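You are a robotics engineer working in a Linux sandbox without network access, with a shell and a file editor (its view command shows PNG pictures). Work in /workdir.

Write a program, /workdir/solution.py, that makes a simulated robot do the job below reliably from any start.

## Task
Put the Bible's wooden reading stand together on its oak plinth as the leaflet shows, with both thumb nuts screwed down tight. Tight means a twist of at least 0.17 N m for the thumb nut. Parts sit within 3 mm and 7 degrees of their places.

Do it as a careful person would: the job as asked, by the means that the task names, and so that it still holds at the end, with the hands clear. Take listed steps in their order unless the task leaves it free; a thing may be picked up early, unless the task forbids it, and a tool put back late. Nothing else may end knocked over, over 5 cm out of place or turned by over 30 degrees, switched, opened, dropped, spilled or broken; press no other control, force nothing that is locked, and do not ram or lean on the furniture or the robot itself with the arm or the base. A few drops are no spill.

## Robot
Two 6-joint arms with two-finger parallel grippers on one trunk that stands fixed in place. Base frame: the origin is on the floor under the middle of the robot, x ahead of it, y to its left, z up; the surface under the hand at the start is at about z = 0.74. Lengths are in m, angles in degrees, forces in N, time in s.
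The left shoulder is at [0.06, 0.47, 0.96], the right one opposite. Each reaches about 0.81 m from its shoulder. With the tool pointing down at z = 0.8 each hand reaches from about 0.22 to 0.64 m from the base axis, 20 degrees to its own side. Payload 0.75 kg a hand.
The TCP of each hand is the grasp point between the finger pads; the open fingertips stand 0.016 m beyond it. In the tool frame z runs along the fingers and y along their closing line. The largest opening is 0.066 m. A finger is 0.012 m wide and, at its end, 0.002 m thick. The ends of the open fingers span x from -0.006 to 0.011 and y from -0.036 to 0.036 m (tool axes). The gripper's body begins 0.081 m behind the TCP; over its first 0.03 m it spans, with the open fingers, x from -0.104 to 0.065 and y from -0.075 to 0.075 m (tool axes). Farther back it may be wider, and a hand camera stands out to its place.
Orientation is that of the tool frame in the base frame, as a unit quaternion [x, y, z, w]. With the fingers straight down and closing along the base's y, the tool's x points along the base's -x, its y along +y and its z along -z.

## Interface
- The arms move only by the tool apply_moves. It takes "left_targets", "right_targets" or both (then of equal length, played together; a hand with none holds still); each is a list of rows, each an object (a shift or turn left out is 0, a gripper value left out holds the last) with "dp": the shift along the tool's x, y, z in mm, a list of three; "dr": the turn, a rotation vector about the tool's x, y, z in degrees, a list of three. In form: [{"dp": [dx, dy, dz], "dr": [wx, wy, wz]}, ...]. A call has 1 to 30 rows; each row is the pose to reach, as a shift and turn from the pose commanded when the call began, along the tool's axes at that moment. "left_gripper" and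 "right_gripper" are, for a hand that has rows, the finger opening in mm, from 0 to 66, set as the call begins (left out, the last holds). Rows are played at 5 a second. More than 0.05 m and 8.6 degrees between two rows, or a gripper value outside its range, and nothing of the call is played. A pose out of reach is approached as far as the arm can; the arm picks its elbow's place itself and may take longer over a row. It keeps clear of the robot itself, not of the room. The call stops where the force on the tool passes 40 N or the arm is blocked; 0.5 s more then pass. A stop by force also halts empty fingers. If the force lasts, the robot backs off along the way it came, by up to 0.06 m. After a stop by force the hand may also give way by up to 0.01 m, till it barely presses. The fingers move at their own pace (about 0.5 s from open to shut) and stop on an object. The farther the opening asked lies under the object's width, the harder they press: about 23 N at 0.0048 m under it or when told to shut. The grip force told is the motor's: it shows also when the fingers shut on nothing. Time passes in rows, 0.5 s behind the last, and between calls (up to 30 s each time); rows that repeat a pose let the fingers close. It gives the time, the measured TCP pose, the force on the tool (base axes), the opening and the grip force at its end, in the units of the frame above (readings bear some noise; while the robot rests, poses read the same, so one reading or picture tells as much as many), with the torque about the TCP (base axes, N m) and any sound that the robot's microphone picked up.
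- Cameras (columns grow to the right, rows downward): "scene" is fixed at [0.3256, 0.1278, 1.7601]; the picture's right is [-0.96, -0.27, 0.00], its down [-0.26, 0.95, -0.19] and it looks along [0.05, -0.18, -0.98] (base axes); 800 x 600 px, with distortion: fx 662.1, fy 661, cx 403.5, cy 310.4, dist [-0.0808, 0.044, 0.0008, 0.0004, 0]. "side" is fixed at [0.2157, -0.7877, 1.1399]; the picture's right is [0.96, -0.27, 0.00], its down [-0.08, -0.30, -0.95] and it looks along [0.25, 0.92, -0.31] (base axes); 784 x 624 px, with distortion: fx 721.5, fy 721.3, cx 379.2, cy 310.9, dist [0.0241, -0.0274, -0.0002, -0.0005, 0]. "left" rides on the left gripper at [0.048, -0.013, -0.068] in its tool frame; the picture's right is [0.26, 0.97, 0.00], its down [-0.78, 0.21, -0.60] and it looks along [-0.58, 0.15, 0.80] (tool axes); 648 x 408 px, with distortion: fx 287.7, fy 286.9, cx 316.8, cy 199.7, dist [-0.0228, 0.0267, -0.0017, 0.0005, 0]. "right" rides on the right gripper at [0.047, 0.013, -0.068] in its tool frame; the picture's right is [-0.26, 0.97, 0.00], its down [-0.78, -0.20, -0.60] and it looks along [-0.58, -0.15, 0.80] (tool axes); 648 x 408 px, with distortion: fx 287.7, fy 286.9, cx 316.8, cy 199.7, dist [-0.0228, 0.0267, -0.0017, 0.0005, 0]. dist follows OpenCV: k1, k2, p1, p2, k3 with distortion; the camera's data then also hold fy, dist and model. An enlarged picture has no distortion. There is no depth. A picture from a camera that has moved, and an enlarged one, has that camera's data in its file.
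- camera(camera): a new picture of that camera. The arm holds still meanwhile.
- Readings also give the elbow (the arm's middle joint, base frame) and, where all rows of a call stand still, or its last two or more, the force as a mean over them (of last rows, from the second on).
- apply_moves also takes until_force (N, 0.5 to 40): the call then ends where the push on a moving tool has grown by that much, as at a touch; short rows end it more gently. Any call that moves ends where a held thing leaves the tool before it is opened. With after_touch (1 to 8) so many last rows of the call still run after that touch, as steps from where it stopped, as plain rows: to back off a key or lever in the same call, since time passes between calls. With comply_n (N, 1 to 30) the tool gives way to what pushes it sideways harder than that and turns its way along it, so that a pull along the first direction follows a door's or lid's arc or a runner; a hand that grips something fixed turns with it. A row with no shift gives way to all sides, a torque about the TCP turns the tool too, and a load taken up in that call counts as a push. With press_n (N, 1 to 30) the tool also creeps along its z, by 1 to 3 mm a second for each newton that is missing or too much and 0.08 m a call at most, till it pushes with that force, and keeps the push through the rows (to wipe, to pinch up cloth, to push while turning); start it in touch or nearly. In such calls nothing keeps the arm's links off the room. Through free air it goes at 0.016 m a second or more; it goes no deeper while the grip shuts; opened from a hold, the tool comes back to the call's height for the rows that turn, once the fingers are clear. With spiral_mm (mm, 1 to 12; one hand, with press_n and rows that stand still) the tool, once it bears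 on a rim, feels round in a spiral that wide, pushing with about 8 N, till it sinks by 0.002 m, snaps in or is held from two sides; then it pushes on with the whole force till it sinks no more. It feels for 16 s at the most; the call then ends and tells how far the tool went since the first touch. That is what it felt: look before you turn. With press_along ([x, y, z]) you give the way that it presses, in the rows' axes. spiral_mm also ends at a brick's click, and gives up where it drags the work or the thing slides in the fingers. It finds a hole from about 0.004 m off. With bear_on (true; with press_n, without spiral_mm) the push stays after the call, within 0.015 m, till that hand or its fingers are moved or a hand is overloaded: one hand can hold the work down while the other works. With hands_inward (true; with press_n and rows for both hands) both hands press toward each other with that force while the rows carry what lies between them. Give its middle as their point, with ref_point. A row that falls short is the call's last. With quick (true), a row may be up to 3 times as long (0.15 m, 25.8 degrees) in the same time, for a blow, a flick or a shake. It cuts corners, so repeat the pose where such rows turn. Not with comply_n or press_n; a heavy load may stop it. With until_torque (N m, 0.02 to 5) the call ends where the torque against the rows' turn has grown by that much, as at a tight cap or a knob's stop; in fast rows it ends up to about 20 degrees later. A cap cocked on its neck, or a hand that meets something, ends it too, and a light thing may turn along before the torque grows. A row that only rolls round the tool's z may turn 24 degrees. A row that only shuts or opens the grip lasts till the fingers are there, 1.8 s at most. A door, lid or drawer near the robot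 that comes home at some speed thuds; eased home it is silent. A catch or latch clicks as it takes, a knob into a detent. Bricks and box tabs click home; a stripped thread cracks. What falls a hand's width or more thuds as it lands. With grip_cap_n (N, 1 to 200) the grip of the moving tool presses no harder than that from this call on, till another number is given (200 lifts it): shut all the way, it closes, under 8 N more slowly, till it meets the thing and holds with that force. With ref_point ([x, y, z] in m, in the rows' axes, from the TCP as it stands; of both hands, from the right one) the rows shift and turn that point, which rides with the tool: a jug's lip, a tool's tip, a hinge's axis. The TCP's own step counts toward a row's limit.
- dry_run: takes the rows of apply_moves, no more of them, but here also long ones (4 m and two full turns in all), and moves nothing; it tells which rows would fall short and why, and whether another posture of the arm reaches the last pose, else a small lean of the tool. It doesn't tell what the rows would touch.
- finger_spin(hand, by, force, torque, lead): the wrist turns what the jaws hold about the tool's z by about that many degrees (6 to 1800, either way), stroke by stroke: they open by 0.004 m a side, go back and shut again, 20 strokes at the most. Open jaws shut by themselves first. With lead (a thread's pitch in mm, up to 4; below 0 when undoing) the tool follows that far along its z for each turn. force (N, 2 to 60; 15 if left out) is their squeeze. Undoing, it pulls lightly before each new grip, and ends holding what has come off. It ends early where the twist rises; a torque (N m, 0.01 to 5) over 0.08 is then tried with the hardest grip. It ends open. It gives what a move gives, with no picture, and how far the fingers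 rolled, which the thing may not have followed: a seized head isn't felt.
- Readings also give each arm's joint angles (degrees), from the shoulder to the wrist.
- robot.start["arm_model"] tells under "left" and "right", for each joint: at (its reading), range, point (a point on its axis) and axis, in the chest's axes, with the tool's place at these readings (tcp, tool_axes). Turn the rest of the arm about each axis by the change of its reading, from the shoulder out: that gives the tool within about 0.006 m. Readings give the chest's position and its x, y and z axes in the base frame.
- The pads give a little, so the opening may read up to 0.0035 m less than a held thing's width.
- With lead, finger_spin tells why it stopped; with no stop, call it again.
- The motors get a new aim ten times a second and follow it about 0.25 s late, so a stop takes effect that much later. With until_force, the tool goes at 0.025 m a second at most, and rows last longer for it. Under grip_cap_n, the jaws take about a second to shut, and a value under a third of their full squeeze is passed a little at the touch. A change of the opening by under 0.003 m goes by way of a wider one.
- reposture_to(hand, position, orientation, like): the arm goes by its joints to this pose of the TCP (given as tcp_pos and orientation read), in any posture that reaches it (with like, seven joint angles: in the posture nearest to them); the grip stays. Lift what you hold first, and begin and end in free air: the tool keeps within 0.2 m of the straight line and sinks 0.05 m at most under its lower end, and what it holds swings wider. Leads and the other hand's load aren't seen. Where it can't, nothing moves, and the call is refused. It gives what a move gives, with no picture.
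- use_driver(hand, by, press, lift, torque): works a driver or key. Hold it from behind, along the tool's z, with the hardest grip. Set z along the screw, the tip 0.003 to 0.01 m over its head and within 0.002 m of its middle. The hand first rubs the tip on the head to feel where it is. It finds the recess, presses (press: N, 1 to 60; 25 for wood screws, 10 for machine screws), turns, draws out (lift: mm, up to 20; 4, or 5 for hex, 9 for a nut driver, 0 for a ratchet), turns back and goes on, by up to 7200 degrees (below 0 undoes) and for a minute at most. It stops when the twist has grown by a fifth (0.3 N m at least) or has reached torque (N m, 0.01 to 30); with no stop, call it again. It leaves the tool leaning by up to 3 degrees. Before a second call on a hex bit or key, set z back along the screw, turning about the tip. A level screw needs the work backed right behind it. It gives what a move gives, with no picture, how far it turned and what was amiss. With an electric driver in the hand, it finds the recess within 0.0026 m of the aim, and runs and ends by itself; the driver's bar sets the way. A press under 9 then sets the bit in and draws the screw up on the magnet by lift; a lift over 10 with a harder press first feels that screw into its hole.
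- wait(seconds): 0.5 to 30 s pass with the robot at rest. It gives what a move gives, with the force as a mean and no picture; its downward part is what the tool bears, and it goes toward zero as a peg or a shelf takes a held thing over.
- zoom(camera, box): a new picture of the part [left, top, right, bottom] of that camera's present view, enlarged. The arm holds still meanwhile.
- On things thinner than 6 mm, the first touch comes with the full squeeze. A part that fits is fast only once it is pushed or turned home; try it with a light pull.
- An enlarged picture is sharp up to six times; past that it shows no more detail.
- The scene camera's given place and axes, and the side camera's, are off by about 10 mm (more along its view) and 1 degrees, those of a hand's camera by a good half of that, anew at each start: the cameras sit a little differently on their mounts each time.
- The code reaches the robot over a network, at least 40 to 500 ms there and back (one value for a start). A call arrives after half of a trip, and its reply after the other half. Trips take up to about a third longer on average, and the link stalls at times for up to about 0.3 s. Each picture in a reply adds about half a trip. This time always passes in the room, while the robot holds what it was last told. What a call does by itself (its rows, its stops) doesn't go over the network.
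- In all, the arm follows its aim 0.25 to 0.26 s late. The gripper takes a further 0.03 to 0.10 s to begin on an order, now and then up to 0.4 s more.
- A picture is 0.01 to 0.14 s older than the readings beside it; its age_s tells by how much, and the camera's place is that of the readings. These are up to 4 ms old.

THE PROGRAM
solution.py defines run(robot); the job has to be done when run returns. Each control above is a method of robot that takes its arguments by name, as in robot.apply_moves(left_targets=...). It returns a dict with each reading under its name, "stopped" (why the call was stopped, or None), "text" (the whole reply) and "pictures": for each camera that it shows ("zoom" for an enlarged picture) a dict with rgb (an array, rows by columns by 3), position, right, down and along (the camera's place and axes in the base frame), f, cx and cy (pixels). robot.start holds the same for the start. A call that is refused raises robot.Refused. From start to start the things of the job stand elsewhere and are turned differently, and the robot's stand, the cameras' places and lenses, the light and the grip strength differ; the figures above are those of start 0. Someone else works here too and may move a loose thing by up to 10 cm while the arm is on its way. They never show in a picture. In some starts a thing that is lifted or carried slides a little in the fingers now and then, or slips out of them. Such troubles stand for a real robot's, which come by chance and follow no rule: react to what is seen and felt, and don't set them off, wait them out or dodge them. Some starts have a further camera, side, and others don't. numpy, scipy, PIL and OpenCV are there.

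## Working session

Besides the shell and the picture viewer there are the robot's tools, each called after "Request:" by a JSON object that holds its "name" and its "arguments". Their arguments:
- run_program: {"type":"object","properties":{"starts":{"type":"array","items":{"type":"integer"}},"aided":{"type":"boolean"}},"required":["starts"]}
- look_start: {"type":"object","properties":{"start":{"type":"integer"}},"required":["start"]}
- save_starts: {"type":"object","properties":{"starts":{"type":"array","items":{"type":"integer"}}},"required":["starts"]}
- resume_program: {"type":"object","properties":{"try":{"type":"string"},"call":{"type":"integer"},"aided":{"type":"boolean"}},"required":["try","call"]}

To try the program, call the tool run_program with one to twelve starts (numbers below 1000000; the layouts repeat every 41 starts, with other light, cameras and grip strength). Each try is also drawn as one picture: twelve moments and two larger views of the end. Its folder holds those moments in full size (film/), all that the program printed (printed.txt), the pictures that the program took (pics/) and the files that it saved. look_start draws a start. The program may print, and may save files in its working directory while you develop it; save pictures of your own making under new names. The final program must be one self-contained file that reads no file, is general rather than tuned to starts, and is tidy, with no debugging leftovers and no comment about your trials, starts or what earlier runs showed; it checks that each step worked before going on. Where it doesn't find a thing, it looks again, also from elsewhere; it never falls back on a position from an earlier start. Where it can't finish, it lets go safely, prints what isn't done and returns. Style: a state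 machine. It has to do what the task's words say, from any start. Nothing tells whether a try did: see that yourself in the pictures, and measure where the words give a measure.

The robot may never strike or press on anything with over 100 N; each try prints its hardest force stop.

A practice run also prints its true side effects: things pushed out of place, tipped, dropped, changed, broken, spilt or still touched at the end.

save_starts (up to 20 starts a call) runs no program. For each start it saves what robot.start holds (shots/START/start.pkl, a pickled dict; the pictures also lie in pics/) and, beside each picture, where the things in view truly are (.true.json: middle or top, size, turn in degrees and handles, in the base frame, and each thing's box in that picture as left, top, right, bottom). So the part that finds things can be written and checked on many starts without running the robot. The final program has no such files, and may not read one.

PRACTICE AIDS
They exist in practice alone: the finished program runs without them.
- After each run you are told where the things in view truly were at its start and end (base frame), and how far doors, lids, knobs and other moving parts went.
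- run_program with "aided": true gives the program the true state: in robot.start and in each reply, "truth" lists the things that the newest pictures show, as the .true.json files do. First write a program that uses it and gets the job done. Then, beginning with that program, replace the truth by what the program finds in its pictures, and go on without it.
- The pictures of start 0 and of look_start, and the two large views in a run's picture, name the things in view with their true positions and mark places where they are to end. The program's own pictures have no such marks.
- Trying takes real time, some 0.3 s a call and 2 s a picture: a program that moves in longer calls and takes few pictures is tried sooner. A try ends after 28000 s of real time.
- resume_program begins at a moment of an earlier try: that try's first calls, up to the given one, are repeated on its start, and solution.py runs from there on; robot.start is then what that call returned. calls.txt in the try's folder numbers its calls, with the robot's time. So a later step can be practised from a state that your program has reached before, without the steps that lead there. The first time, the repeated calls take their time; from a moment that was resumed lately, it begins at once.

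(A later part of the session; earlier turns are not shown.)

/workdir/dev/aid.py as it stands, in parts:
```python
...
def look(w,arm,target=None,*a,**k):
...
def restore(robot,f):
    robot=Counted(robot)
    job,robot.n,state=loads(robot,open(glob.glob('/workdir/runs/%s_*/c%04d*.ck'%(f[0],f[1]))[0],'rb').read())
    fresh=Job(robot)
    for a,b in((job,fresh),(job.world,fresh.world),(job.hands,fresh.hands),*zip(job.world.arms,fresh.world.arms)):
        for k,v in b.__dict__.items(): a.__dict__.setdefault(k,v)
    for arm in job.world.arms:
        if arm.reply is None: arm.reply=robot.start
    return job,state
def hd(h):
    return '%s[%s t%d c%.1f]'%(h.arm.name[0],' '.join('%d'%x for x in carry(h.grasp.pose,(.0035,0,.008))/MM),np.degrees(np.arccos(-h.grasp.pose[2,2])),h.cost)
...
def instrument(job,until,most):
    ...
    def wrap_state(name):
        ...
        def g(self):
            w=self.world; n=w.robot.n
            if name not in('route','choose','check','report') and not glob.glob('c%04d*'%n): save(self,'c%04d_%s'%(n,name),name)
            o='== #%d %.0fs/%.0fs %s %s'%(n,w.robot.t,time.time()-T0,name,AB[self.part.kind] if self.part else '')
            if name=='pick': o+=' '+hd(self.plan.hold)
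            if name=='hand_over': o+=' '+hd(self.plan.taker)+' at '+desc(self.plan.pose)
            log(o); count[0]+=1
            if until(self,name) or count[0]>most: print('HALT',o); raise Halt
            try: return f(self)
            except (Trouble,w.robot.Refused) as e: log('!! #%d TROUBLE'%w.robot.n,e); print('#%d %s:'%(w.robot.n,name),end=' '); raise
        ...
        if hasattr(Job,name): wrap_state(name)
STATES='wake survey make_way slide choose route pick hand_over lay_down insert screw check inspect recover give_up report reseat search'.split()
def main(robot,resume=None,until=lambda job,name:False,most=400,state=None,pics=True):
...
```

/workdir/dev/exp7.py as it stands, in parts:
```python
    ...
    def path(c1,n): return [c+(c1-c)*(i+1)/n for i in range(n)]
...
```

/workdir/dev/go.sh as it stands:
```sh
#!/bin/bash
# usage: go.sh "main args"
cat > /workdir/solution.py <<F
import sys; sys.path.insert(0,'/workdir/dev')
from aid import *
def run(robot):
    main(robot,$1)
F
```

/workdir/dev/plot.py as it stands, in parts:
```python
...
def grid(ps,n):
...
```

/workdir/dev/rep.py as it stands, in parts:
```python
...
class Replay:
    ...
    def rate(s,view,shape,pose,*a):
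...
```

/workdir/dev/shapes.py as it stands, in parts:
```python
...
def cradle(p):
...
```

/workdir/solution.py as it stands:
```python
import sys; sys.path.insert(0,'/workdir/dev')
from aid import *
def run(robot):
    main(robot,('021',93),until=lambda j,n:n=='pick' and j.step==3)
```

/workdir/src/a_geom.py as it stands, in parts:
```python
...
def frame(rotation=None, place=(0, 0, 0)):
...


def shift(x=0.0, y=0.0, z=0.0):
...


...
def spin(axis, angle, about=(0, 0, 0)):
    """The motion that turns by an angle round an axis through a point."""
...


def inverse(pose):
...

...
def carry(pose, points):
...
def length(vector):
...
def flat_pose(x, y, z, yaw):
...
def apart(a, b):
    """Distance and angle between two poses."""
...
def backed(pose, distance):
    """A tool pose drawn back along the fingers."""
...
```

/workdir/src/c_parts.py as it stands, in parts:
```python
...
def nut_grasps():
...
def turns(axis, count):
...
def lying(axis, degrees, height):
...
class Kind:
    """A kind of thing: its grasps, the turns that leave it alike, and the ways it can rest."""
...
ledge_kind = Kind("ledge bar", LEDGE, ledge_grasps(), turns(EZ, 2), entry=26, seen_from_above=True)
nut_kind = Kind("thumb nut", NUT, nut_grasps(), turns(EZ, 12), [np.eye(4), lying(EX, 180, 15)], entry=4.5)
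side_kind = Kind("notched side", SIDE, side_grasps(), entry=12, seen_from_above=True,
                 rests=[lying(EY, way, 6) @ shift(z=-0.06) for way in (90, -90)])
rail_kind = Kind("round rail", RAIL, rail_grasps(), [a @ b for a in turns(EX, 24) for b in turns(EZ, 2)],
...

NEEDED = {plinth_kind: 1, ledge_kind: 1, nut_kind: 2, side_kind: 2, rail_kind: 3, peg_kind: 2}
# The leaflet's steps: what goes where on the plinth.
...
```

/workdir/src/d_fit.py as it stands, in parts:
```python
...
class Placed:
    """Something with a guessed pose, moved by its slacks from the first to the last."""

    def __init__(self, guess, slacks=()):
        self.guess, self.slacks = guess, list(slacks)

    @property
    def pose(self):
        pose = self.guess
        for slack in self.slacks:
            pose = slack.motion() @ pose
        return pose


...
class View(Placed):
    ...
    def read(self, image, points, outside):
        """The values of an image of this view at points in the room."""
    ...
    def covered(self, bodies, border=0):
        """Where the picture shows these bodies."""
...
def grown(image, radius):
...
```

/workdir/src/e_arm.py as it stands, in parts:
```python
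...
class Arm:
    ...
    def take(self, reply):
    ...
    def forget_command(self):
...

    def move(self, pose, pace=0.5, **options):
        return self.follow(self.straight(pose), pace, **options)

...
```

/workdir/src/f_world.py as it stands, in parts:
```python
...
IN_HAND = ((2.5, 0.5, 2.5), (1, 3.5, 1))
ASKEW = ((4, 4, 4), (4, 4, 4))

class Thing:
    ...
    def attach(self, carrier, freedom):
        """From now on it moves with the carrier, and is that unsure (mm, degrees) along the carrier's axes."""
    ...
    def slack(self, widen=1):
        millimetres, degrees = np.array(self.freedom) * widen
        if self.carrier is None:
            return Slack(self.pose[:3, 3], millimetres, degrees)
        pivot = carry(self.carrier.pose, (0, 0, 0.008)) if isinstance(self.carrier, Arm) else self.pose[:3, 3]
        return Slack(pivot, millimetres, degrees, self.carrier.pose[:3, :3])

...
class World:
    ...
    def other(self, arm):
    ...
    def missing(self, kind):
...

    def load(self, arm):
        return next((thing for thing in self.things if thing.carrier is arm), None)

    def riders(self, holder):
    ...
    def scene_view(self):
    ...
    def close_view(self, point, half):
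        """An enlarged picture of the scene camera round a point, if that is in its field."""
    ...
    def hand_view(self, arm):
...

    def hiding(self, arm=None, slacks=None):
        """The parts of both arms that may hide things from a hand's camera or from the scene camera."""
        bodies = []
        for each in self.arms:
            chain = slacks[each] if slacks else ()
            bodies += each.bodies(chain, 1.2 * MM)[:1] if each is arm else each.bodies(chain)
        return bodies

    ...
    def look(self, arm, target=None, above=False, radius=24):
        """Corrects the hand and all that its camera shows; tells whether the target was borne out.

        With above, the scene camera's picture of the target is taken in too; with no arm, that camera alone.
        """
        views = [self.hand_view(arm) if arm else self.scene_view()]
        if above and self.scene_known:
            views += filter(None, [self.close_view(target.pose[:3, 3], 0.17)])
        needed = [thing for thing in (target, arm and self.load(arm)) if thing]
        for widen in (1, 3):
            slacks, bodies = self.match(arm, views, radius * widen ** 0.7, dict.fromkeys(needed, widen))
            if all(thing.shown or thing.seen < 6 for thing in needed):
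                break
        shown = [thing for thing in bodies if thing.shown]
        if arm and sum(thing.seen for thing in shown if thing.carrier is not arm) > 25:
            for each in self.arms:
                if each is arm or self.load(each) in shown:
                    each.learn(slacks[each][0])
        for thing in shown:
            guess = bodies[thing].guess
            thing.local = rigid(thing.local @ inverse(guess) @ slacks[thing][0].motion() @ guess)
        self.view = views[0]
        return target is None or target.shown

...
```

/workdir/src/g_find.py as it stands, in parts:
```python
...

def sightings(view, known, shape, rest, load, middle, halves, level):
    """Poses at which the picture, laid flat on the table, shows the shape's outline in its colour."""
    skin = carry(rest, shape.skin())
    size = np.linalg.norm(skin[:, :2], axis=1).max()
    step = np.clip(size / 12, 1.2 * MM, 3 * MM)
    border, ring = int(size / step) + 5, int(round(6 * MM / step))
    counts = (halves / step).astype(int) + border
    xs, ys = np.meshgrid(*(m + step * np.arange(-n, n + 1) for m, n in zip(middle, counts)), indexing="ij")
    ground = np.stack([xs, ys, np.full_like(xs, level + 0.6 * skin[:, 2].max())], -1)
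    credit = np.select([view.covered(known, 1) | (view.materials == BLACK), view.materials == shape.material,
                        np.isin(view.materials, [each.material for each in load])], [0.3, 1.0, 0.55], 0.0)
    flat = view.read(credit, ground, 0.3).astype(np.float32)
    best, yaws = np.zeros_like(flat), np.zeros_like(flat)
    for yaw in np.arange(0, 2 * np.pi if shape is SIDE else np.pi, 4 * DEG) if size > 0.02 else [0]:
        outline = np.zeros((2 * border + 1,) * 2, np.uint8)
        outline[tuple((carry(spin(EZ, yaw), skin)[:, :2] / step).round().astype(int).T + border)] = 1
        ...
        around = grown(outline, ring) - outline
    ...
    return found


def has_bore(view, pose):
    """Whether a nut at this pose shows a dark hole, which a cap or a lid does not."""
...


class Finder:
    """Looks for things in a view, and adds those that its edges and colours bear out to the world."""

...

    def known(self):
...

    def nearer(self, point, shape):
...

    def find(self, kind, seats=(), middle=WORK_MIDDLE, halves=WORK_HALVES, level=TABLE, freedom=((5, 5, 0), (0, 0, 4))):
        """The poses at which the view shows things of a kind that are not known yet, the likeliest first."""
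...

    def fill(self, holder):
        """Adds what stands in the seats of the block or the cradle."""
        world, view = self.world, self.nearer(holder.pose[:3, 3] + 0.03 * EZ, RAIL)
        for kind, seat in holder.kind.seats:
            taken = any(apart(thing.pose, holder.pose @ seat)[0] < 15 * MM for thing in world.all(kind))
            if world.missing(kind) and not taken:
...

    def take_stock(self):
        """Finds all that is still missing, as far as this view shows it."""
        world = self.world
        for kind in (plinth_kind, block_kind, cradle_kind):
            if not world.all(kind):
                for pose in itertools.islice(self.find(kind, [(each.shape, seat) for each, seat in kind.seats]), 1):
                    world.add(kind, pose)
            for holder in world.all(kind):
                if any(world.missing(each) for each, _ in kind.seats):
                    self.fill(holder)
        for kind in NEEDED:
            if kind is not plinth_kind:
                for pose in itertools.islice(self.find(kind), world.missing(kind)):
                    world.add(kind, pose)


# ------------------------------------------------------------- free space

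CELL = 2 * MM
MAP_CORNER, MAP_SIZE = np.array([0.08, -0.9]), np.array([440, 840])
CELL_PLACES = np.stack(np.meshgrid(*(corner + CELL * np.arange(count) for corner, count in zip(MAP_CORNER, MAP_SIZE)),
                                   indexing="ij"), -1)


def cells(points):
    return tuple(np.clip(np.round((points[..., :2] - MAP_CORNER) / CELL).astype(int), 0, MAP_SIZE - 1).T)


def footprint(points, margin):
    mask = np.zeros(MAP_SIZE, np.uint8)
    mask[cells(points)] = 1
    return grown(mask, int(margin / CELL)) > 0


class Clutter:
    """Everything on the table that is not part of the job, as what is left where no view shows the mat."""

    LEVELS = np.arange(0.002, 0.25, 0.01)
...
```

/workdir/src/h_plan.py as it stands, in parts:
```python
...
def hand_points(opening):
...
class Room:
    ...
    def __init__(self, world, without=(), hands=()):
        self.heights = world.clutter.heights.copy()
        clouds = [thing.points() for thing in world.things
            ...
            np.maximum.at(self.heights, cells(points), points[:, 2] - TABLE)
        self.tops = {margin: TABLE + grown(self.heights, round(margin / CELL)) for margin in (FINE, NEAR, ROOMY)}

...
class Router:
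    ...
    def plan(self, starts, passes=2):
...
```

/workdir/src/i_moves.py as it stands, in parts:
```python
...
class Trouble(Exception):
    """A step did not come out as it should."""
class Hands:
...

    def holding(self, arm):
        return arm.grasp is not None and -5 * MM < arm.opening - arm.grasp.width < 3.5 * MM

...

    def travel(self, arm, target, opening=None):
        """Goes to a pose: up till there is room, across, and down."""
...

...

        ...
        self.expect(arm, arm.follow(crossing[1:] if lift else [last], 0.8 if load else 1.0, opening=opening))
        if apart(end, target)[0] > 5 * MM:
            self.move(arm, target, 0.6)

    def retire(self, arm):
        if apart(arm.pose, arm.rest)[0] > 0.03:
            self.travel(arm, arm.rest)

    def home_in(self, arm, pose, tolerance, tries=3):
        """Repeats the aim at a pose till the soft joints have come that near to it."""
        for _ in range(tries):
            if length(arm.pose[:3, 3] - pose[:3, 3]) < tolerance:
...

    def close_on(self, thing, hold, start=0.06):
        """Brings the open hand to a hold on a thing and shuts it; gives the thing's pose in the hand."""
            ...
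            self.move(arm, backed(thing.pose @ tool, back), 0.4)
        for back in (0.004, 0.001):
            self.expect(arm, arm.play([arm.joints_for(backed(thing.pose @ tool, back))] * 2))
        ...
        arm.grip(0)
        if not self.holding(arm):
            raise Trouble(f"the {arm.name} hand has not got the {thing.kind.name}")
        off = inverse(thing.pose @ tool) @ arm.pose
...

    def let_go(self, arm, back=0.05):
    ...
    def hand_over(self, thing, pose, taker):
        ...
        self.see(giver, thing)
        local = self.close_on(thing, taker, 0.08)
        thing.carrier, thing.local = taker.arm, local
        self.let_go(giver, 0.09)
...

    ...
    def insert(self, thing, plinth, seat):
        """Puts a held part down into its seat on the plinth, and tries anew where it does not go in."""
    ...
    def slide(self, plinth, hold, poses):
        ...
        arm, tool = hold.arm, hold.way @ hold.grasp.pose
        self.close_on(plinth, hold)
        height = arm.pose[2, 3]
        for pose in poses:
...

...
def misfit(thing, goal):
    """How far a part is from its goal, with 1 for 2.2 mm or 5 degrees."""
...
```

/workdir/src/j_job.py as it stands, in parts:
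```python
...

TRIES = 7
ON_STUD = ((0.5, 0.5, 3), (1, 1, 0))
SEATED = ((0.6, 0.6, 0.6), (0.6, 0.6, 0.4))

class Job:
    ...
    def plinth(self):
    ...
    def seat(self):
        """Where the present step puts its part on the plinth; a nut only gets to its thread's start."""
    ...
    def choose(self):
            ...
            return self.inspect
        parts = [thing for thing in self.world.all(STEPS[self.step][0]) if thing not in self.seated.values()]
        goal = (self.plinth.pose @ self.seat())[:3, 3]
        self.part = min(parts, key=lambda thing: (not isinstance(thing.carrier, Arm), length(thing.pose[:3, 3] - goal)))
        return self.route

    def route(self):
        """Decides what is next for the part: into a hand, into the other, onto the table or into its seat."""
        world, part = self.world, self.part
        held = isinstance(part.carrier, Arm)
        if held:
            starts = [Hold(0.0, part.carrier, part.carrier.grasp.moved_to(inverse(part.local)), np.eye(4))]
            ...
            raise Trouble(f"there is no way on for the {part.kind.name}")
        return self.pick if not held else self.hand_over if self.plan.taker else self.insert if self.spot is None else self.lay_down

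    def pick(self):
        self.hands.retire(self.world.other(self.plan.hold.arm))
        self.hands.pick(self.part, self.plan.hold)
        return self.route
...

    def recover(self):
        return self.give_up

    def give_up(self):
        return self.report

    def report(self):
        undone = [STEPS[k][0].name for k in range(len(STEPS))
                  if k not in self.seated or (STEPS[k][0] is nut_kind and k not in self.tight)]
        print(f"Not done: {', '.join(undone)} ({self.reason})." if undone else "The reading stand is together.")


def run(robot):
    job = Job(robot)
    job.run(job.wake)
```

View /tmp/m.png

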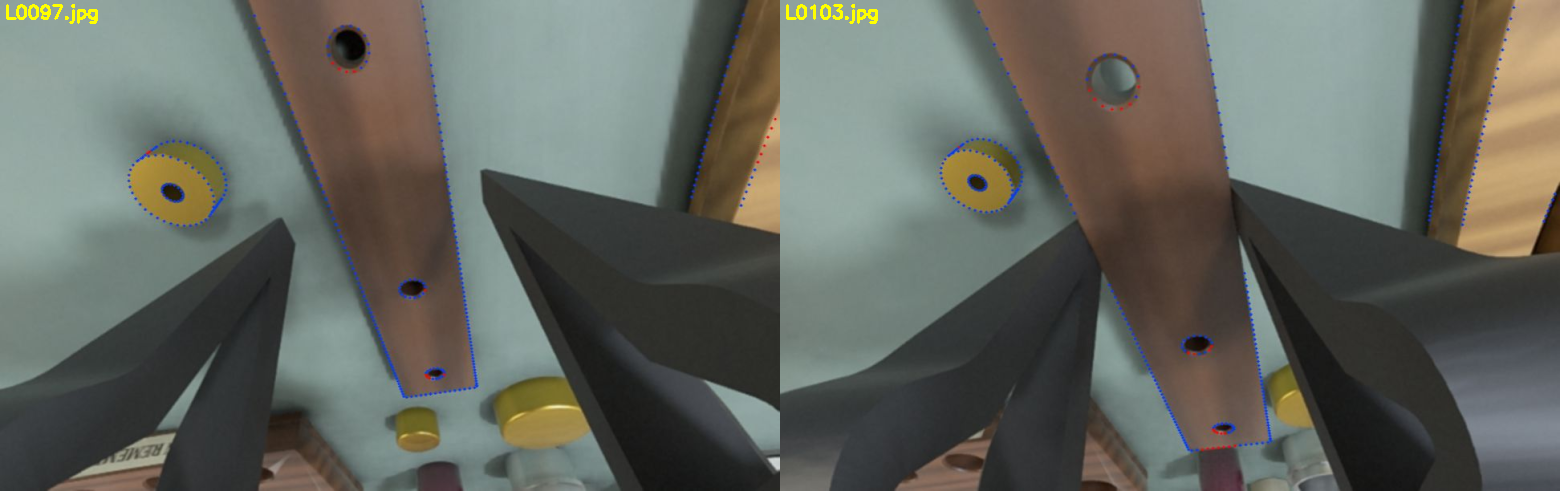

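```bash
cd /workdir; python3 - <<'E'
def sub(p,*pairs):
    s=open(p).read()
    for a,b in zip(pairs[::2],pairs[1::2]):
        assert s.count(a)==1,(p,a,s.count(a))
        s=s.replace(a,b)
    open(p,'w').write(s)
open('dev/ed.py','w').write('''def sub(p,*pairs):
    p=__import__('glob').glob('/workdir/src/'+p+'_*.py')[0]; s=open(p).read()
    for a,b in zip(pairs[::2],pairs[1::2]):
        if isinstance(a,tuple):
            i=s.index(a[0]); j=s.index(a[1],i+1) if a[1] else len(s); s=s[:i]+b+s[j:]; continue
        assert s.count(a)==1,(p,a,s.count(a))
        s=s.replace(a,b)
    open(p,'w').write(s)
''')
E
cd dev; python3 - <<'E'
from ed import sub
sub('f','''    @property
    def shown(self):''','''    @property
    def held(self):
        return isinstance(self.carrier, Arm)

    @property
    def shown(self):''',
'''(0, 0, 0.008)) if isinstance(self.carrier, Arm) else''','''(0, 0, 0.008)) if self.held else''',
'''    def load(self, arm):''','''    def forget(self, thing):
        self.things = [each for each in self.things if thing not in (each, each.carrier)]

    def load(self, arm):''',
'''        views = [self.hand_view(arm) if arm else self.scene_view()]
        if above and self.scene_known:
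            views += filter(None, [self.close_view(target.pose[:3, 3], 0.17)])
''','''        views = [self.hand_view(arm)] if arm else []
        if (above and self.scene_known) or not arm:
            views += filter(None, [self.close_view(target.pose[:3, 3], 0.17)])
        views = views or [self.scene_view()]
''',
'''    def hiding(self''','''    def relief(self, things):
        """The height of these things over the table, cell by cell."""
        heights = np.zeros(MAP_SIZE, np.float32)
        for points in (thing.points() for thing in things):
            np.maximum.at(heights, cells(points), points[:, 2] - TABLE)
        return heights

    def hiding(self''',
'''ASKEW = ((4, 4, 4), (4, 4, 4))''','''LEANING = ((3, 3, 1.5), (2, 2, 2))
ASKEW = ((4, 4, 4), (4, 4, 4))''')
sub('g',('def sightings','def has_bore'),'''def sightings(view, known, shape, rest, load):
    """Poses at which the picture, laid flat on the table, shows the shape's outline in its colour."""
    skin = carry(rest, shape.skin())
    size = np.linalg.norm(skin[:, :2], axis=1).max()
    step = np.clip(size / 12, 1.2 * MM, 3 * MM)
    border, ring = int(size / step) + 5, int(round(6 * MM / step))
    counts = (WORK_HALVES / step).astype(int) + border
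    xs, ys = np.meshgrid(*(m + step * np.arange(-n, n + 1) for m, n in zip(WORK_MIDDLE, counts)), indexing="ij")
    ground = np.stack([xs, ys, np.full_like(xs, TABLE + 0.6 * skin[:, 2].max())], -1)
    alike = [body for body in known if body.shape.material in (shape.material, BLACK)]
    credit = np.select([view.covered(alike, 1) | (view.materials == BLACK), view.materials == shape.material,
                        np.isin(view.materials, [each.material for each in load]), view.covered(known)],
                       [0.3, 1.0, 0.55, 0.15], 0.0)
    flat = view.read(credit, ground, 0.3).astype(np.float32)
    best, yaws = np.zeros_like(flat), np.zeros_like(flat)
    round_about = 0.1 if np.ptp(skin[:, :2], axis=0).min() > 1.9 * size else 2 * np.pi if shape is SIDE else np.pi
    for yaw in np.arange(0, round_about, 4 * DEG if size > 0.04 else 10 * DEG):
        outline = np.zeros((2 * border + 1,) * 2, np.uint8)
        outline[tuple((carry(spin(EZ, yaw), skin)[:, :2] / step).round().astype(int).T + border)] = 1
        outline = cv2.morphologyEx(outline, cv2.MORPH_CLOSE, np.ones((3, 3), np.uint8))
        around = grown(outline, ring) - outline
        score = cv2.filter2D(flat, -1, (outline / outline.sum() - around / around.sum()).astype(np.float32))
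        yaws[score > best], best = yaw, np.maximum(score, best)
    best, found = best[border:-border, border:-border], []
    xs, ys, yaws = (grid[border:-border, border:-border] for grid in (xs, ys, yaws))
    while best.max() > 0.33 and len(found) < 6:
        k = np.unravel_index(best.argmax(), best.shape)
        found.append((float(best[k]), flat_pose(xs[k], ys[k], TABLE, yaws[k])))
        offsets = carry(inverse(found[-1][1]), np.stack([xs, ys, xs], -1))[..., :2]
        best[np.all(np.abs(offsets) < np.abs(skin[:, :2]).max(0) + 4 * MM, axis=-1)] = 0
    return found


def come_to_rest(shape, flat, heights, eye):
    """The pose in which a shape that seems from eye to lie flat on the table lies on a relief."""
    skin, pose = shape.skin(5 * MM), flat
    middle = carry(flat, skin.mean(0))
    slopes = np.array(list(itertools.product(np.linspace(-0.7, 0.7, 71), repeat=2)))
    for _ in range(2):
        points = carry(flat, skin)
        needed = TABLE + heights[cells(carry(pose, skin))] - points[:, 2]
        lifts = (needed - slopes @ (points - middle)[:, :2].T).max(1)
        best = np.argmin(lifts + 2 * MM * np.abs(slopes).sum(1))
        rise = max(0.0, lifts[best]) * (eye - middle) / (eye - middle)[2]
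        pose = shift(*rise) @ spin(np.cross(np.r_[slopes[best], 0], EZ), 1, middle) @ flat
    return pose


''',
('    def find(self','    def fill(self'),'''    def find(self, kind, seats=()):
        """The poses at which the view shows things of a kind that are not known yet, the likeliest first."""
        options = [(score, flat, rest) for rest in kind.rests
                   for score, flat in sightings(self.view, self.known(), kind.shape, rest, [each for each, _ in seats])]
        ways = {plinth_kind: turns(EZ, 2), block_kind: turns(EZ, 2), peg_kind: turns(EZ, 2),
                cradle_kind: turns(EZ, 4)[:2]}.get(kind, [np.eye(4)])
        tried = []
        for _, flat, _ in sorted(options, key=lambda option: 0.5 * length(option[1][:2, 3] - WORK_MIDDLE) - option[0]):
            if any(apart(flat, each)[0] < 20 * MM for each in tried):
                continue
            tried.append(flat)
            view = self.nearer(flat[:3, 3], kind.shape)
            guesses = [pose for _, each, rest in options if apart(flat, each)[0] < 20 * MM
                       for way in ways for pose in self.lies(kind, each @ way @ rest)]
            mark, pose = max((self.rate(view, kind.shape, guess, 2 * np.array(footing(kind, guess)), seats)
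                              for guess in guesses), key=lambda rated: rated[0])
            if mark > 0.56:
                yield pose

    def lies(self, kind, flat):
        """The ways in which a part may lie: on the table, or on the things that it overlaps."""
        poses = [flat]
        heights = cv2.erode(self.world.relief([thing for thing in self.world.things if not thing.held]), np.ones((2, 2)))
        for cap in (0.021, 0.033, 0.2) if kind not in HOLDERS else ():
            pose = come_to_rest(kind.shape, flat, np.where(heights > cap, 0.018, heights), self.view.pose[:3, 3])
            if all(apart(pose, other)[0] > 2 * MM for other in poses):
                poses.append(pose)
        return poses

''',
('    def take_stock','\n\n# ------------------------------------------------------------- free'),'''    def take_stock(self):
        """Finds all that is still missing, as far as this view shows it."""
        world = self.world
        for kind in HOLDERS:
            if not world.all(kind):
                for pose in itertools.islice(self.find(kind, [(each.shape, seat) for each, seat in kind.seats]), 1):
                    world.add(kind, pose)
            for holder in world.all(kind):
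                if any(world.missing(each) for each, _ in kind.seats):
                    self.fill(holder, kind.seats)
        for kind in NEEDED:
            if kind not in HOLDERS:
                for pose in itertools.islice(self.find(kind), world.missing(kind)):
                    world.add(kind, pose).freedom = footing(kind, pose)

    def follow(self, holder):
        """Finds a holder that has been moved, with all that it carries; tells whether it did."""
        world, things = self.world, self.world.things
        seats = [(rider.shape, rider.local) for rider in world.riders(holder)]
        world.forget(holder)
        pose = next((pose for pose in self.find(holder.kind, seats) if apart(pose, holder.pose)[0] < 0.16), None)
        world.things = things
        if pose is not None:
            holder.put(pose)
        return pose is not None

    def turn_over(self, nut):
        """Tells whether a nut shows to lie on its other face, and then takes it so."""
        things = self.world.things
        self.world.forget(nut)
        poses = [nut.pose, nut.pose @ nut_kind.rests[1]]
        (mark, _), (other_mark, other) = (self.rate(self.view, NUT, pose, ON_TABLE) for pose in poses)
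        self.world.things = things
        if other_mark > mark + 0.03:
            nut.put(other)
        return other_mark > mark + 0.03
''',
'''    def fill(self, holder):
        """Adds what stands in the seats of the block or the cradle."""''','''    def fill(self, holder, seats):
        """Adds the missing parts that stand in these seats of a holder."""''',
'''in holder.kind.seats:
            taken''','''in seats:
            taken''',
'''class Finder:''','''def footing(kind, pose):
    """How unsure the pose of a part is that lies like this."""
    level = any(rest[2, :3] @ pose[2, :3] > np.cos(1.5 * DEG) for rest in kind.rests)
    return ON_TABLE if level else LEANING


class Finder:''')
sub('c','''NEEDED = {''','''HOLDERS = (plinth_kind, block_kind, cradle_kind)
NEEDED = {''',
'''nut_kind = Kind("thumb nut", NUT, nut_grasps(), turns(EZ, 12), [np.eye(4), lying(EX, 180, 15)], entry=4.5)''',
'''nut_kind = Kind("thumb nut", NUT, nut_grasps(), turns(EZ, 12), entry=4.5,
                rests=[np.eye(4), lying(EX, 180, 15)] + [lying(EX, way, 12) @ shift(z=-0.009) for way in (90, -90)])''',
'''shift(z=-0.06) for way in (90, -90)])''','''shift(z=-0.06) for way in (90, -90)] + [np.eye(4)])''')
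sub('h',('        self.heights = world.clutter.heights.copy()','        self.tops ='),'''        things = [thing for thing in world.things if thing not in without and (thing.carrier in hands or not thing.held)]
        self.heights = np.maximum(world.clutter.heights, world.relief(things))
        for points in (carry(arm.pose, hand_points(arm.opening)) for arm in hands):
            np.maximum.at(self.heights, cells(points), points[:, 2] - TABLE)
''')
sub('i',('    def holding','    def move('),'''    def gripped(self, arm):
        """Whether the fingers have shut on something of the width that their grasp is meant for."""
        return -5 * MM < arm.opening - arm.grasp.width < 3.5 * MM

    def expect(self, arm, stopped=None):
        load = self.world.load(arm)
        if load and arm.opening < 3 * MM:
            raise Trouble(f"the {load.kind.name} has left the {arm.name} hand")
        if stopped:
            raise Trouble(f"the {arm.name} arm was {stopped}")

''',
('    def close_on','        for back in (0.004'),'''    def approach(self, thing, hold, distance=0.06):
        """Brings the open hand in front of a hold on a thing, and looks at it."""
        self.travel(hold.arm, backed(thing.pose @ hold.way @ hold.grasp.pose, distance), hold.grasp.opening)
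        self.see(hold.arm, thing)

    def close_on(self, thing, hold):
        """Goes in to a hold on a thing and shuts the hand; gives the thing's pose in the hand."""
        arm, tool = hold.arm, hold.way @ hold.grasp.pose
        self.move(arm, backed(thing.pose @ tool, 0.022), 0.4)
        self.see(arm, thing)
        self.move(arm, backed(thing.pose @ tool, 0.008), 0.4)
''',
'''        if not self.holding(arm):
            raise Trouble(f"the {arm.name} hand has not''','''        if not self.gripped(arm):
            raise Trouble(f"the {arm.name} hand has not''',
'''            if not self.holding(arm):''','''            if not self.gripped(arm):''',
'''        local = self.close_on(thing, taker, 0.08)
''','''        self.approach(thing, taker, 0.08)
        local = self.close_on(thing, taker)
''',
'''        self.close_on(plinth, hold)
''','''        self.approach(plinth, hold)
        self.close_on(plinth, hold)
''')
sub('j',
'''        parts = [thing for thing in self.world.all(STEPS[self.step][0]) if thing not in self.seated.values()]
        goal = (self.plinth.pose @ self.seat())[:3, 3]
        self.part = min(parts, key=lambda thing: (not isinstance(thing.carrier, Arm), length(thing.pose[:3, 3] - goal)))
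        return self.route
''','''        parts = [thing for thing in self.world.all(STEPS[self.step][0]) if thing not in self.seated.values()]
        goal = self.plinth.pose @ self.seat()
        self.part = min(parts, key=lambda thing: (not thing.held, apart(thing.pose, goal)[0]))
        if self.part.held or misfit(self.part, goal) > 1:
            return self.route
        self.part.attach(self.plinth, SEATED)
        return self.screw if self.part.kind is nut_kind else self.check
''',
'''        held = isinstance(part.carrier, Arm)
        if held:''','''        if part.held:''',
'''        return self.pick if not held else self.hand_over if self.plan.taker else self.insert if self.spot is None else self.lay_down

    def pick(self):
        self.hands.retire(self.world.other(self.plan.hold.arm))
''','''        if not part.held:
            return self.approach
        return self.hand_over if self.plan.taker else self.insert if self.spot is None else self.lay_down

    def approach(self):
        world, part, arm = self.world, self.part, self.plan.hold.arm
        planned = part.pose
        self.hands.retire(world.other(arm))
        self.hands.approach(part, self.plan.hold)
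        if part.kind is nut_kind:
            Finder(world, world.view, arm).turn_over(part)
        distance, angle = apart(planned, part.pose)
        return self.pick if distance < 8 * MM and angle < 8 * DEG else self.route

    def pick(self):
''',
('    def recover','    def report'),'''    def recover(self):
        """Lets go of all but a part that is still in the hand, and gets the hands clear."""
        world = self.world
        for arm in world.arms:
            if world.load(arm) and arm.opening < 3 * MM:
                world.forget(world.load(arm))
        for arm in sorted(world.arms, key=lambda arm: world.load(arm) is not None):
            if arm.grasp and not world.load(arm):
                self.hands.let_go(arm)
            self.hands.retire(arm)
        if self.part and not self.part.held and self.part not in self.seated.values():
            world.forget(self.part)
        return self.search

    def search(self):
        """Checks the place of each thing from above, and finds those that are gone, if need be by the hands' cameras."""
        world = self.world
        finder = Finder(world, world.scene_view())
        for thing in [thing for thing in world.things if thing.carrier is None]:
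            if not world.look(None, thing) and thing.seen > 12 and thing.kind in HOLDERS and finder.follow(thing):
                world.look(None, thing)
            for each in [thing] + world.riders(thing):
                if each.seen > 12 and not each.shown and each.kind not in HOLDERS:
                    world.forget(each)
        if world.all(plinth_kind):
            finder.fill(self.plinth, [(STEPS[k][0], seat) for k in range(len(STEPS)) for seat in (STEPS[k][1],) if k <= (self.step or 0)])
        finder.take_stock()
        for side, place in LOOKOUTS:
            arm = world.left if side > 0 else world.right
            if any(map(world.missing, NEEDED)) and not world.load(arm):
                self.hands.travel(arm, frame(DOWN, place), WIDE)
                world.look(arm, radius=40)
                Finder(world, world.view, arm).take_stock()
                self.hands.retire(arm)
        self.seated = {k: part for k, part in self.seated.items() if part in world.things}
        self.tight &= set(self.seated)
        if any(map(world.missing, NEEDED)):
            raise Trouble(f"the {next(filter(world.missing, NEEDED)).name} is not to be found")
        return self.make_way

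    def give_up(self):
        return self.report

''',
'''TRIES = 7
''','''TRIES = 7
LOOKOUTS = [(1, (0.36, 0.2, 1.0)), (-1, (0.36, -0.15, 1.0)), (-1, (0.3, -0.42, 1.0))]
''')
sub('i','''    def retire(self, arm):
        if apart(arm.pose, arm.rest)[0] > 0.03:
            self.travel(arm, arm.rest)
''','''    def retire(self, arm):
        """Takes an empty hand out of the way and out of sight; one with a load only rises clear."""
        if self.world.load(arm):
            self.travel(arm, arm.pose, stay_up=True)
        elif apart(arm.pose, arm.rest)[0] > 0.03:
            self.travel(arm, arm.rest)
''','''target, opening=None):''','''target, opening=None, stay_up=False):''','''        if apart(end, target)[0] > 5 * MM:''','''        if apart(end, target)[0] > 5 * MM and not stay_up:''')
E
sed -i "s/STATES='wake/STATES='approach wake/; s/if name=='pick': o+=/if name=='approach': o+=/" aid.py
cat > /tmp/x.py <<'E'
import sys; sys.path.insert(0,'/workdir/dev')
from aid import *
E
python3 /tmp/x.py; python3 rep.py 020 | tail -12; ./go.sh "('024',104),until=lambda j,n:n=='approach' and j.step==3"
```

```text
ra 0.82 p[353.9 152.6 760. ] r[ 0.    0.   79.45] ['240:0.83'] col 0.76
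ra 0.83 p[306.6 161.4 760. ] r[ 0.    0.   79.45] ['240:0.84'] col 0.73
le 0.83 p[ 375.7 -109.7  740. ] r[ 0.    0.   88.02] ['270:0.84'] col 0.74
nu 0.72 p[296.8  -2.  740. ] r[ 0.  0. -0.] ['55:0.77'] col 0.92
nu 0.71 p[296.8  -2.1 755. ] r[180.  -0.  -0.] ['55:0.76'] col 0.96
nu 0.00 p[285.5  -3.6 752. ] r[64.26 76.58 76.58] ['49:0.37'] col 0.74
nu 0.00 p[310.5  -3.6 752. ] r[-73.72 -61.86  61.86] ['63:0.34'] col 0.80
nu 0.72 p[ 291. -184.  740.] r[0. 0. 0.] ['60:0.77'] col 0.86
nu 0.60 p[ 291.  -184.7  755. ] r[180.   0.   0.] ['65:0.63'] col 0.90
nu 0.37 p[ 289.  -196.2  752. ] r[ 10.74 122.02 122.02] ['71:0.40'] col 0.65
nu 0.36 p[ 290.6 -195.2  752. ] r[-89.99   1.45  -1.45] ['71:0.38'] col 0.71
['PL', 'BL', 'si', 'si', 'pe', 'pe', 'CR', 'ra', 'ra', 'ra', 'le', 'nu', 'nu']
```

Request:
{"name": "resume_program", "arguments": {"try": "024_start0", "call": 104, "aided": true}}

```text
start 0: the program ran to its end; ended at 153 s after 7 calls; force stops 0; side effects: none; picture: runs/025_start0/film.png
truly, at the start (base frame, m): oak plinth middle [0.511, -0.111, 0.762], turned -85.0 degrees; notched side middle [0.531, 0.181, 0.816], turned -82.0 degrees; page peg middle [0.493, 0.241, 0.775], turned -82.0 degrees; notched side middle [0.539, 0.121, 0.816], turned -82.0 degrees; page peg middle [0.549, 0.249, 0.775], turned -82.0 degrees; round rail middle [0.294, 0.161, 0.76], turned -101.0 degrees; round rail middle [0.341, 0.152, 0.76], turned -101.0 degrees; round rail middle [0.388, 0.143, 0.76], turned -101.0 degrees; ledge bar middle [0.362, -0.109, 0.747], turned -92.0 degrees; thumb nut middle [0.283, -0.003, 0.747], turned 46.0 degrees; thumb nut middle [0.276, -0.184, 0.747], turned 6.0 degrees; rail cradle middle [0.341, 0.152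, 0.75], turned -101.0 degrees; parts block middle [0.529, 0.185, 0.749], turned -82.0 degrees; pillar middle [0.454, 0.359, 0.786], turned -90.0 degrees; wash basin middle [0.377, 0.359, 0.757], turned -90.0 degrees; pillar middle [0.498, 0.359, 0.786], turned -90.0 degrees
truly, at the end (base frame, m): oak plinth middle [0.408, -0.22, 0.762], turned -86.0 degrees; notched side middle [0.531, 0.181, 0.816], turned -82.0 degrees; page peg middle [0.493, 0.241, 0.775], turned -82.0 degrees; notched side middle [0.539, 0.121, 0.816], turned -82.0 degrees; page peg middle [0.549, 0.249, 0.775], turned -82.0 degrees; round rail middle [0.294, 0.161, 0.76], turned -101.0 degrees; round rail middle [0.341, 0.152, 0.76], turned -101.0 degrees; round rail middle [0.388, 0.143, 0.76], turned -101.0 degrees; ledge bar middle [0.35, -0.224, 0.766], turned 94.0 degrees; thumb nut middle [0.283, -0.003, 0.747], turned 46.0 degrees; thumb nut middle [0.376, -0.504, 0.747], turned 7.0 degrees; bread table middle [0.34, 0.56, 0.758], turned -94.0 degrees; tin lid middle [0.565, -0.39, 0.749], turned 90.0 degrees; lampstand middle [0.34, 0.49, 0.767], turned -84.0 degrees; basin foot middle [0.34, 0.425, 0.754], turned -90.0 degrees; flask cap middle [0.565, -0.465, 0.748], turned 90.0 degrees
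#106 recover: Trouble: row 1 steps farther than a row can; nothing moved
#107 recover: Trouble: row 1 steps farther than a row can; nothing moved
#108 recover: Trouble: row 1 steps farther than a row can; nothing moved
#109 recover: Trouble: row 1 steps farther than a row can; nothing moved
#110 recover: Trouble: row 1 steps farther than a row can; nothing moved
#111 recover: Trouble: row 1 steps farther than a row can; nothing moved
Not done: ledge bar, thumb nut, thumb nut, notched side, notched side, round rail, round rail, round rail, page peg, page peg (row 1 steps farther than a row can; nothing moved).
```

```bash
cd /workdir/dev; python3 - <<'E'
s=open('aid.py').read()
s=s.replace('''        if arm.reply is None: arm.reply=robot.start
''','''        if arm.reply is None: arm.reply=robot.start
        if arm.name+'_tcp_pos' in robot.start and length(arm.read[:3,3]-robot.start[arm.name+'_tcp_pos'])>.006: print('ARM DIFFERS'); arm.take(robot.start); arm.forget_command()
''')
open('aid.py','w').write(s)
E
./go.sh "('021',93),until=lambda j,n:n=='approach' and j.step==3"
```

```text
(no output)
```

Request:
{"name": "resume_program", "arguments": {"try": "021_start0", "call": 93, "aided": true}}

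```text
start 0: the program ran to its end; ended at 432 s after 175 calls; force stops 0; side effects: none; picture: runs/026_start0/film.png
truly, at the start (base frame, m): oak plinth middle [0.511, -0.111, 0.762], turned -85.0 degrees; notched side middle [0.531, 0.181, 0.816], turned -82.0 degrees; page peg middle [0.493, 0.241, 0.775], turned -82.0 degrees; notched side middle [0.539, 0.121, 0.816], turned -82.0 degrees; page peg middle [0.549, 0.249, 0.775], turned -82.0 degrees; round rail middle [0.294, 0.161, 0.76], turned -101.0 degrees; round rail middle [0.341, 0.152, 0.76], turned -101.0 degrees; round rail middle [0.388, 0.143, 0.76], turned -101.0 degrees; ledge bar middle [0.362, -0.109, 0.747], turned -92.0 degrees; thumb nut middle [0.283, -0.003, 0.747], turned 46.0 degrees; thumb nut middle [0.276, -0.184, 0.747], turned 6.0 degrees; rail cradle middle [0.341, 0.152, 0.75], turned -101.0 degrees; parts block middle [0.529, 0.185, 0.749], turned -82.0 degrees; pillar middle [0.454, 0.359, 0.786], turned -90.0 degrees; wash basin middle [0.377, 0.359, 0.757], turned -90.0 degrees; pillar middle [0.498, 0.359, 0.786], turned -90.0 degrees
truly, at the end (base frame, m): oak plinth middle [0.409, -0.222, 0.762], turned -87.0 degrees; notched side middle [0.531, 0.181, 0.816], turned -82.0 degrees; page peg middle [0.493, 0.241, 0.775], turned -82.0 degrees; notched side middle [0.539, 0.121, 0.816], turned -82.0 degrees; page peg middle [0.549, 0.249, 0.775], turned -82.0 degrees; round rail middle [0.294, 0.161, 0.76], turned -101.0 degrees; round rail middle [0.341, 0.152, 0.76], turned -101.0 degrees; round rail middle [0.388, 0.143, 0.76], turned -101.0 degrees; ledge bar middle [0.352, -0.225, 0.766], turned 93.0 degrees; thumb nut middle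 [0.346, -0.123, 0.78], turned -70.0 degrees; thumb nut middle [0.358, -0.327, 0.78], turned -23.0 degrees; tin lid middle [0.565, -0.39, 0.749], turned 90.0 degrees; flask cap middle [0.565, -0.465, 0.748], turned 90.0 degrees; bread table middle [0.34, 0.56, 0.758], turned -94.0 degrees; lampstand middle [0.34, 0.49, 0.767], turned -84.0 degrees; bread tin middle [0.655, -0.39, 0.755], turned -90.0 degrees
The thumb nut is tight at 0.37 N m.
The thumb nut is tight at 0.51 N m.
HALT == #268 432s/233s approach si l[0 -15 32 t36 c2.5]
```

```bash
cd /workdir/runs/026*; sed -n '/insert le/,/approach nu/p' log.txt | cut -c1-200 | sed 's/; the commanded pose.*//'; sed -n '/insert nu/,/choose/p' log.txt | cut -c1-200 | sed 's/; the commanded pose.*//' | awk '/choose/{n++} n<1' 
```

```text
== #103 144s/9s insert le
   #104 149s n22 r [ 353.4 -217.4  827.4] F[-6 -5  2] o37.3 tz0.05 
   #105 150s n2 r [ 355.2 -216.4  819.5] F[2 1 4] o37.3 tz-0.07 
  L107 r ok 2.1s PL322:0.94/1.0(7 1 0) le234:0.80/0.8(7 0 -1) HOLD p[-1.8  0.1 17.6] r[   0.1  -179.41    1.35]
   #108 152s n2 r [ 354.  -217.6  810.3] F[3 1 4] o37.3 tz-0.03 
  L110 r ok 1.9s PL321:0.94/1.0(7 1 0) le234:0.73/0.8(7 1 -2) HOLD p[-1.9  0.4 18.1] r[  -0.13 -179.2     1.22]
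   #111 154s n2 r [ 353.2 -217.6  807.9] F[5 4 0] o37.3 tz-0.05 
   #112 156s n2 r [ 352.7 -217.   807.2] F[3 2 3] o37.3 tz0.02 
   #113 157s n2 r [ 351.7 -218.5  803.9] F[-1 -2  2] o37.3 tz0.04 
   #114 158s n2 r [ 351.2 -218.4  803.7] F[-6 -7  2] o37.3 tz0.00 
   #115 159s n2 r [ 351.  -217.2  803.7] F[-2 -3 -2] o37.3 tz0.02 
   #116 160s n2 r [ 353.3 -215.8  804.2] F[ 6  5 -6] o37.3 tz-0.04 
   #117 161s n4 r [ 352.9 -216.   799.4] F[0 0 5] o37.3 tz-0.04 
   #118 163s n4 r [ 352.2 -216.6  792.4] F[1 1 4] o37.3 tz0.06 
   #119 164s n4 r [ 352.3 -216.2  785.6] F[2 3 4] o37.3 tz0.04 
   #120 166s n4 r [ 352.3 -216.6  779.7] F[3 2 5] o37.3 tz-0.08 
   #121 167s n2 r [ 351.4 -217.1  779.8] F[-4 -4  2] o37.3 tz0.09 
   #122 184s n2 r [ 352.3 -216.3  774.5] F[ 0 -3  9] o37.3 tz0.31 press_n=7 spiral_mm=3.5 press_along=[-0.01  0.01  1.  ] the right tool went since the first touch: [0.0003, 0.0, -0.0014]
  L123 r ok 1.0s PL35:0.70/1.0(8 1 0) le144:0.51/0.5(6 -1 -1) HOLD p[-2.6  0.4 16.8] r[  -0.93 -179.32    1.67]
   #124 186s n2 r [ 350.  -213.   774.9] F[-1 -2  7] o56.1 tz-0.02 right_gripper=56.0 
   #125 188s n9 r [ 345.8 -212.9  819.1] F[ 0 -1 -8] o56.4 tz-0.04 
  L127 r ok 1.6s PL379:0.89/1.0(7 1 0) le260:0.67/0.8(6 -0 -2)
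== #127 188s/45s check le
== #127 188s/45s choose le
== #127 188s/45s route nu
== #127 188s/45s approach nu r[-3 0 12 t0 c0.2]
== #137 201s/53s insert nu
   #138 203s n2 r [282.2   1.2 781. ] F[ 4 10 -7] o23.4 tz0.05 
   #139 205s n7 r [ 345.  -120.1  835.6] F[10 13 -4] o23.4 tz0.01 
   #140 206s n2 r [ 345.3 -119.7  826.3] F[2 3 4] o23.4 tz-0.03 
  L141 r ok 0.8s PL270:0.89/1.0(6 1 0) le85:0.64/0.8(6 -0 -2) nu38:0.92/1.0(7 0 -1) HOLD p[-0.8  0.2 20. ] r[   0.01 -178.57   -0.3 ]
   #142 208s n3 r [ 343.9 -117.7  812.3] F[ -7 -10   3] o23.4 tz0.02 
  L143 r ok 0.8s PL231:0.92/1.0(7 1 0) le92:0.62/0.8(6 -0 -2) nu36:0.89/1.0(6 0 -1) HOLD p[-0.8  0.1 20. ] r[   0.   -178.68   -0.35]
   #144 210s n2 r [ 344.5 -116.5  809.9] F[-6 -7  2] o23.4 tz0.06 
   #145 210s n2 r [ 346.1 -115.1  809. ] F[1 0 3] o23.4 tz-0.02 
   #146 212s n2 r [ 345.6 -115.   807.5] F[-2 -2  3] o23.4 tz0.00 
   #147 213s n2 r [ 342.8 -115.5  806.4] F[-2 -1  3] o23.4 tz0.01 
   #148 214s n2 r [ 344.3 -117.1  805.4] F[-3 -5  4] o23.4 tz-0.05 
   #149 215s n2 r [ 345.4 -117.1  805.4] F[-4 -4  1] o23.4 tz0.05 
   #150 216s n4 r [ 346.5 -115.6  804.2] F[ 0 -1 10] o23.4 tz-0.03 
   #151 218s n3 r [ 345.6 -115.7  799.8] F[-2 -3 11] o23.4 tz-0.02 
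  L152 r ok 0.9s PL221:0.94/1.0(7 0 0) le84:0.59/0.8(6 -0 -2) nu38:0.92/0.9(7 -0 -1) HOLD p[-0.5  0.1 22. ] r[   0.01 -177.2    -0.49]
   #153 219s n2 r [ 346.  -115.3  796.9] F[1 1 4] o36.3 tz-0.03 right_gripper=36.0 
== #153 219s/68s screw nu
   #154 222s n12 r [ 344.9 -115.9  793.9] F[-1 -2  1] o36.3 tz-0.05 
  L155 r ok 0.8s PL25:0.83/1.0(6 0 0) le44:0.79/0.3(6 0 -2) nu72:0.87/0.9(7 0 -2)
   #156 224s n2 r [ 345.4 -115.5  798.5] F[-4 -6 -3] o36.3 tz-0.06 
   #157 225s n2 r [ 345.9 -115.6  798.7] F[-3 -5  1] o23.4 tz-0.03 right_gripper=0.0 
   #158 230s n15 r [ 347.1 -115.1  798.7] F[ 3  4 -1] o23.4 tz0.06 until_torque=0.16 
   #159 232s n2 r [ 346.6 -115.3  798.7] F[ 0  0 -4] o36.3 tz0.09 right_gripper=36.0 
   #160 235s n15 r [ 346.9 -114.5  799.1] F[ 2  4 -2] o36.3 tz-0.06 
   #161 236s n2 r [ 344.4 -115.9  796.4] F[ 9 10 -4] o36.3 tz-0.04 
   #162 237s n2 r [ 344.5 -116.3  797.6] F[-3 -5 -4] o36.3 tz0.02 
   #163 239s n2 r [ 344.8 -116.3  797.8] F[-3 -2  0] o23.4 tz0.03 right_gripper=0.0 
   #164 242s n15 r [ 347.5 -116.4  798.6] F[ 3  4 -2] o23.4 tz0.09 until_torque=0.16 
   #165 244s n2 r [ 347.8 -116.5  798.8] F[ 2  2 -3] o36.3 tz-0.06 right_gripper=36.0 
   #166 247s n15 r [ 346.6 -115.4  799.5] F[ 0  0 -1] o36.3 tz-0.07 
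  L167 r ok 0.8s PL24:0.86/1.0(6 0 0) le42:0.88/0.3(6 0 -2) nu69:0.90/0.8(6 0 -3)
   #168 249s n2 r [ 348.9 -112.8  797.7] F[ -8 -11   3] o36.3 tz0.02 
   #169 250s n2 r [ 348.6 -113.   796. ] F[ 5  6 -1] o36.3 tz0.07 
   #170 251s n2 r [ 348.1 -113.6  796.2] F[4 7 1] o23.4 tz0.03 right_gripper=0.0 
   #171 255s n15 r [ 348.  -113.9  795.3] F[1 2 1] o23.4 tz0.03 until_torque=0.16 
   #172 256s n2 r [ 348.3 -114.1  795.3] F[0 0 0] o36.3 tz-0.03 right_gripper=36.0 
   #173 260s n15 r [ 347.6 -114.   795.3] F[ 2  1 -1] o36.3 tz-0.01 
   #174 261s n2 r [ 347.6 -114.   795.4] F[ 3  3 -1] o23.4 tz-0.10 right_gripper=0.0 
   #175 267s n15 r [ 347.9 -114.1  794.5] F[1 0 0] o23.4 tz0.10 until_torque=0.16 
   #176 268s n2 r [ 348.3 -114.4  794.5] F[2 2 0] o36.3 tz-0.07 right_gripper=36.0 
   #177 272s n15 r [ 347.4 -114.3  794.5] F[-3 -4  1] o36.3 tz0.09 
  L178 r ok 1.1s PL25:0.84/1.0(6 0 0) le37:0.90/0.2(5 -0 -2) nu70:0.87/0.9(6 -0 -2)
   #179 274s n2 r [ 347.4 -114.2  794.6] F[-1 -2  3] o23.4 tz-0.09 right_gripper=0.0 
   #180 279s n15 r [ 347.8 -114.4  794. ] F[-4 -6  0] o23.4 tz0.05 until_torque=0.16 
   #181 281s n2 r [ 348.1 -113.7  794. ] F[2 3 1] o36.6 tz0.03 right_gripper=36.0 
   #182 284s n15 r [ 347.7 -114.7  794. ] F[ 1 -1  0] o36.6 tz-0.06 
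   #183 286s n2 r [ 347.4 -114.2  794. ] F[3 4 1] o23.4 tz-0.05 right_gripper=0.0 
   #184 292s n15 r [ 348.2 -114.2  793.3] F[-3 -3  0] o23.4 tz0.12 until_torque=0.16 
   #185 293s n2 r [ 348.1 -113.9  793.3] F[-2 -4  0] o35.6 tz0.09 right_gripper=36.0 
   #186 296s n15 r [ 348.3 -113.5  793.4] F[1 2 1] o35.6 tz-0.06 
  L187 r ok 0.8s PL26:0.85/1.0(6 1 0) le34:0.92/0.3(6 0 -2) nu70:0.85/0.9(6 0 -2)
   #188 298s n2 r [ 348.2 -113.5  793.3] F[-2 -1  0] o23.4 tz0.06 right_gripper=0.0 
   #189 302s n15 r [ 345.5 -111.1  792.9] F[-1  0  1] o22.8 tz-0.11 until_torque=0.16 stopped in row 15 (right hand): the torque grew by the amount asked
   #190 303s n1 r [ 345.2 -110.9  792.9] F[ 0 -2  0] o22.4 tz0.42 
   #191 305s n2 r [ 345.2 -110.8  792.9] F[0 0 0] o36.3 tz0.05 right_gripper=36.0 
   #192 306s n2 r [ 345.6 -111.   793. ] F[-1 -2  0] o42.2 tz-0.03 right_gripper=42.0 
   #193 308s n7 r [ 344.7 -113.3  819. ] F[ 1  0 -7] o42.2 tz0.05 
  L194 r ok 1.0s PL197:0.85/1.0(7 2 0) le209:0.56/0.3(7 1 -2) nu68:0.93/0.8(6 1 -0)
== #194 308s/146s check nu
```

```bash
cd /workdir/runs/026*; grep -A6 "torque grew" log.txt | tail -8 | cut -c1-150; cd /workdir; dev/go.sh "('026',268),until=lambda j,n:n=='approach' and j.step==5"; ls runs/026*/*.ck | tail -2
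```

```text
--
   #262 426s n15 r [ 357.  -317.1  794.5] F[-3 -1  0] o22.4 tz-0.37 until_torque=0.16 stopped in row 13 (right hand): the torque grew by the amount as
   #263 426s n1 r [ 357.  -317.1  794.5] F[0 0 0] o22.4 tz0.15 
   #264 427s n1 r [ 356.9 -316.8  794.6] F[0 0 1] o22.4 tz0.58 
   #265 429s n2 r [ 356.6 -316.9  794.5] F[ 4  2 -2] o36.3 tz0.08 right_gripper=36.0 
   #266 430s n2 r [ 356.9 -317.4  794.6] F[ 2  1 -2] o42.2 tz-0.08 right_gripper=42.0 
   #267 432s n5 r [ 356.3 -319.4  823.8] F[-1  0 -8] o42.2 tz0.03 
  L268 r ok 0.7s PL98:0.86/1.0(7 2 0) le70:0.73/0.9(7 1 -1) nu66:0.92/0.8(8 1 -1)
runs/026_start0/c0221_screw.ck
runs/026_start0/c0268_approach.ck
```

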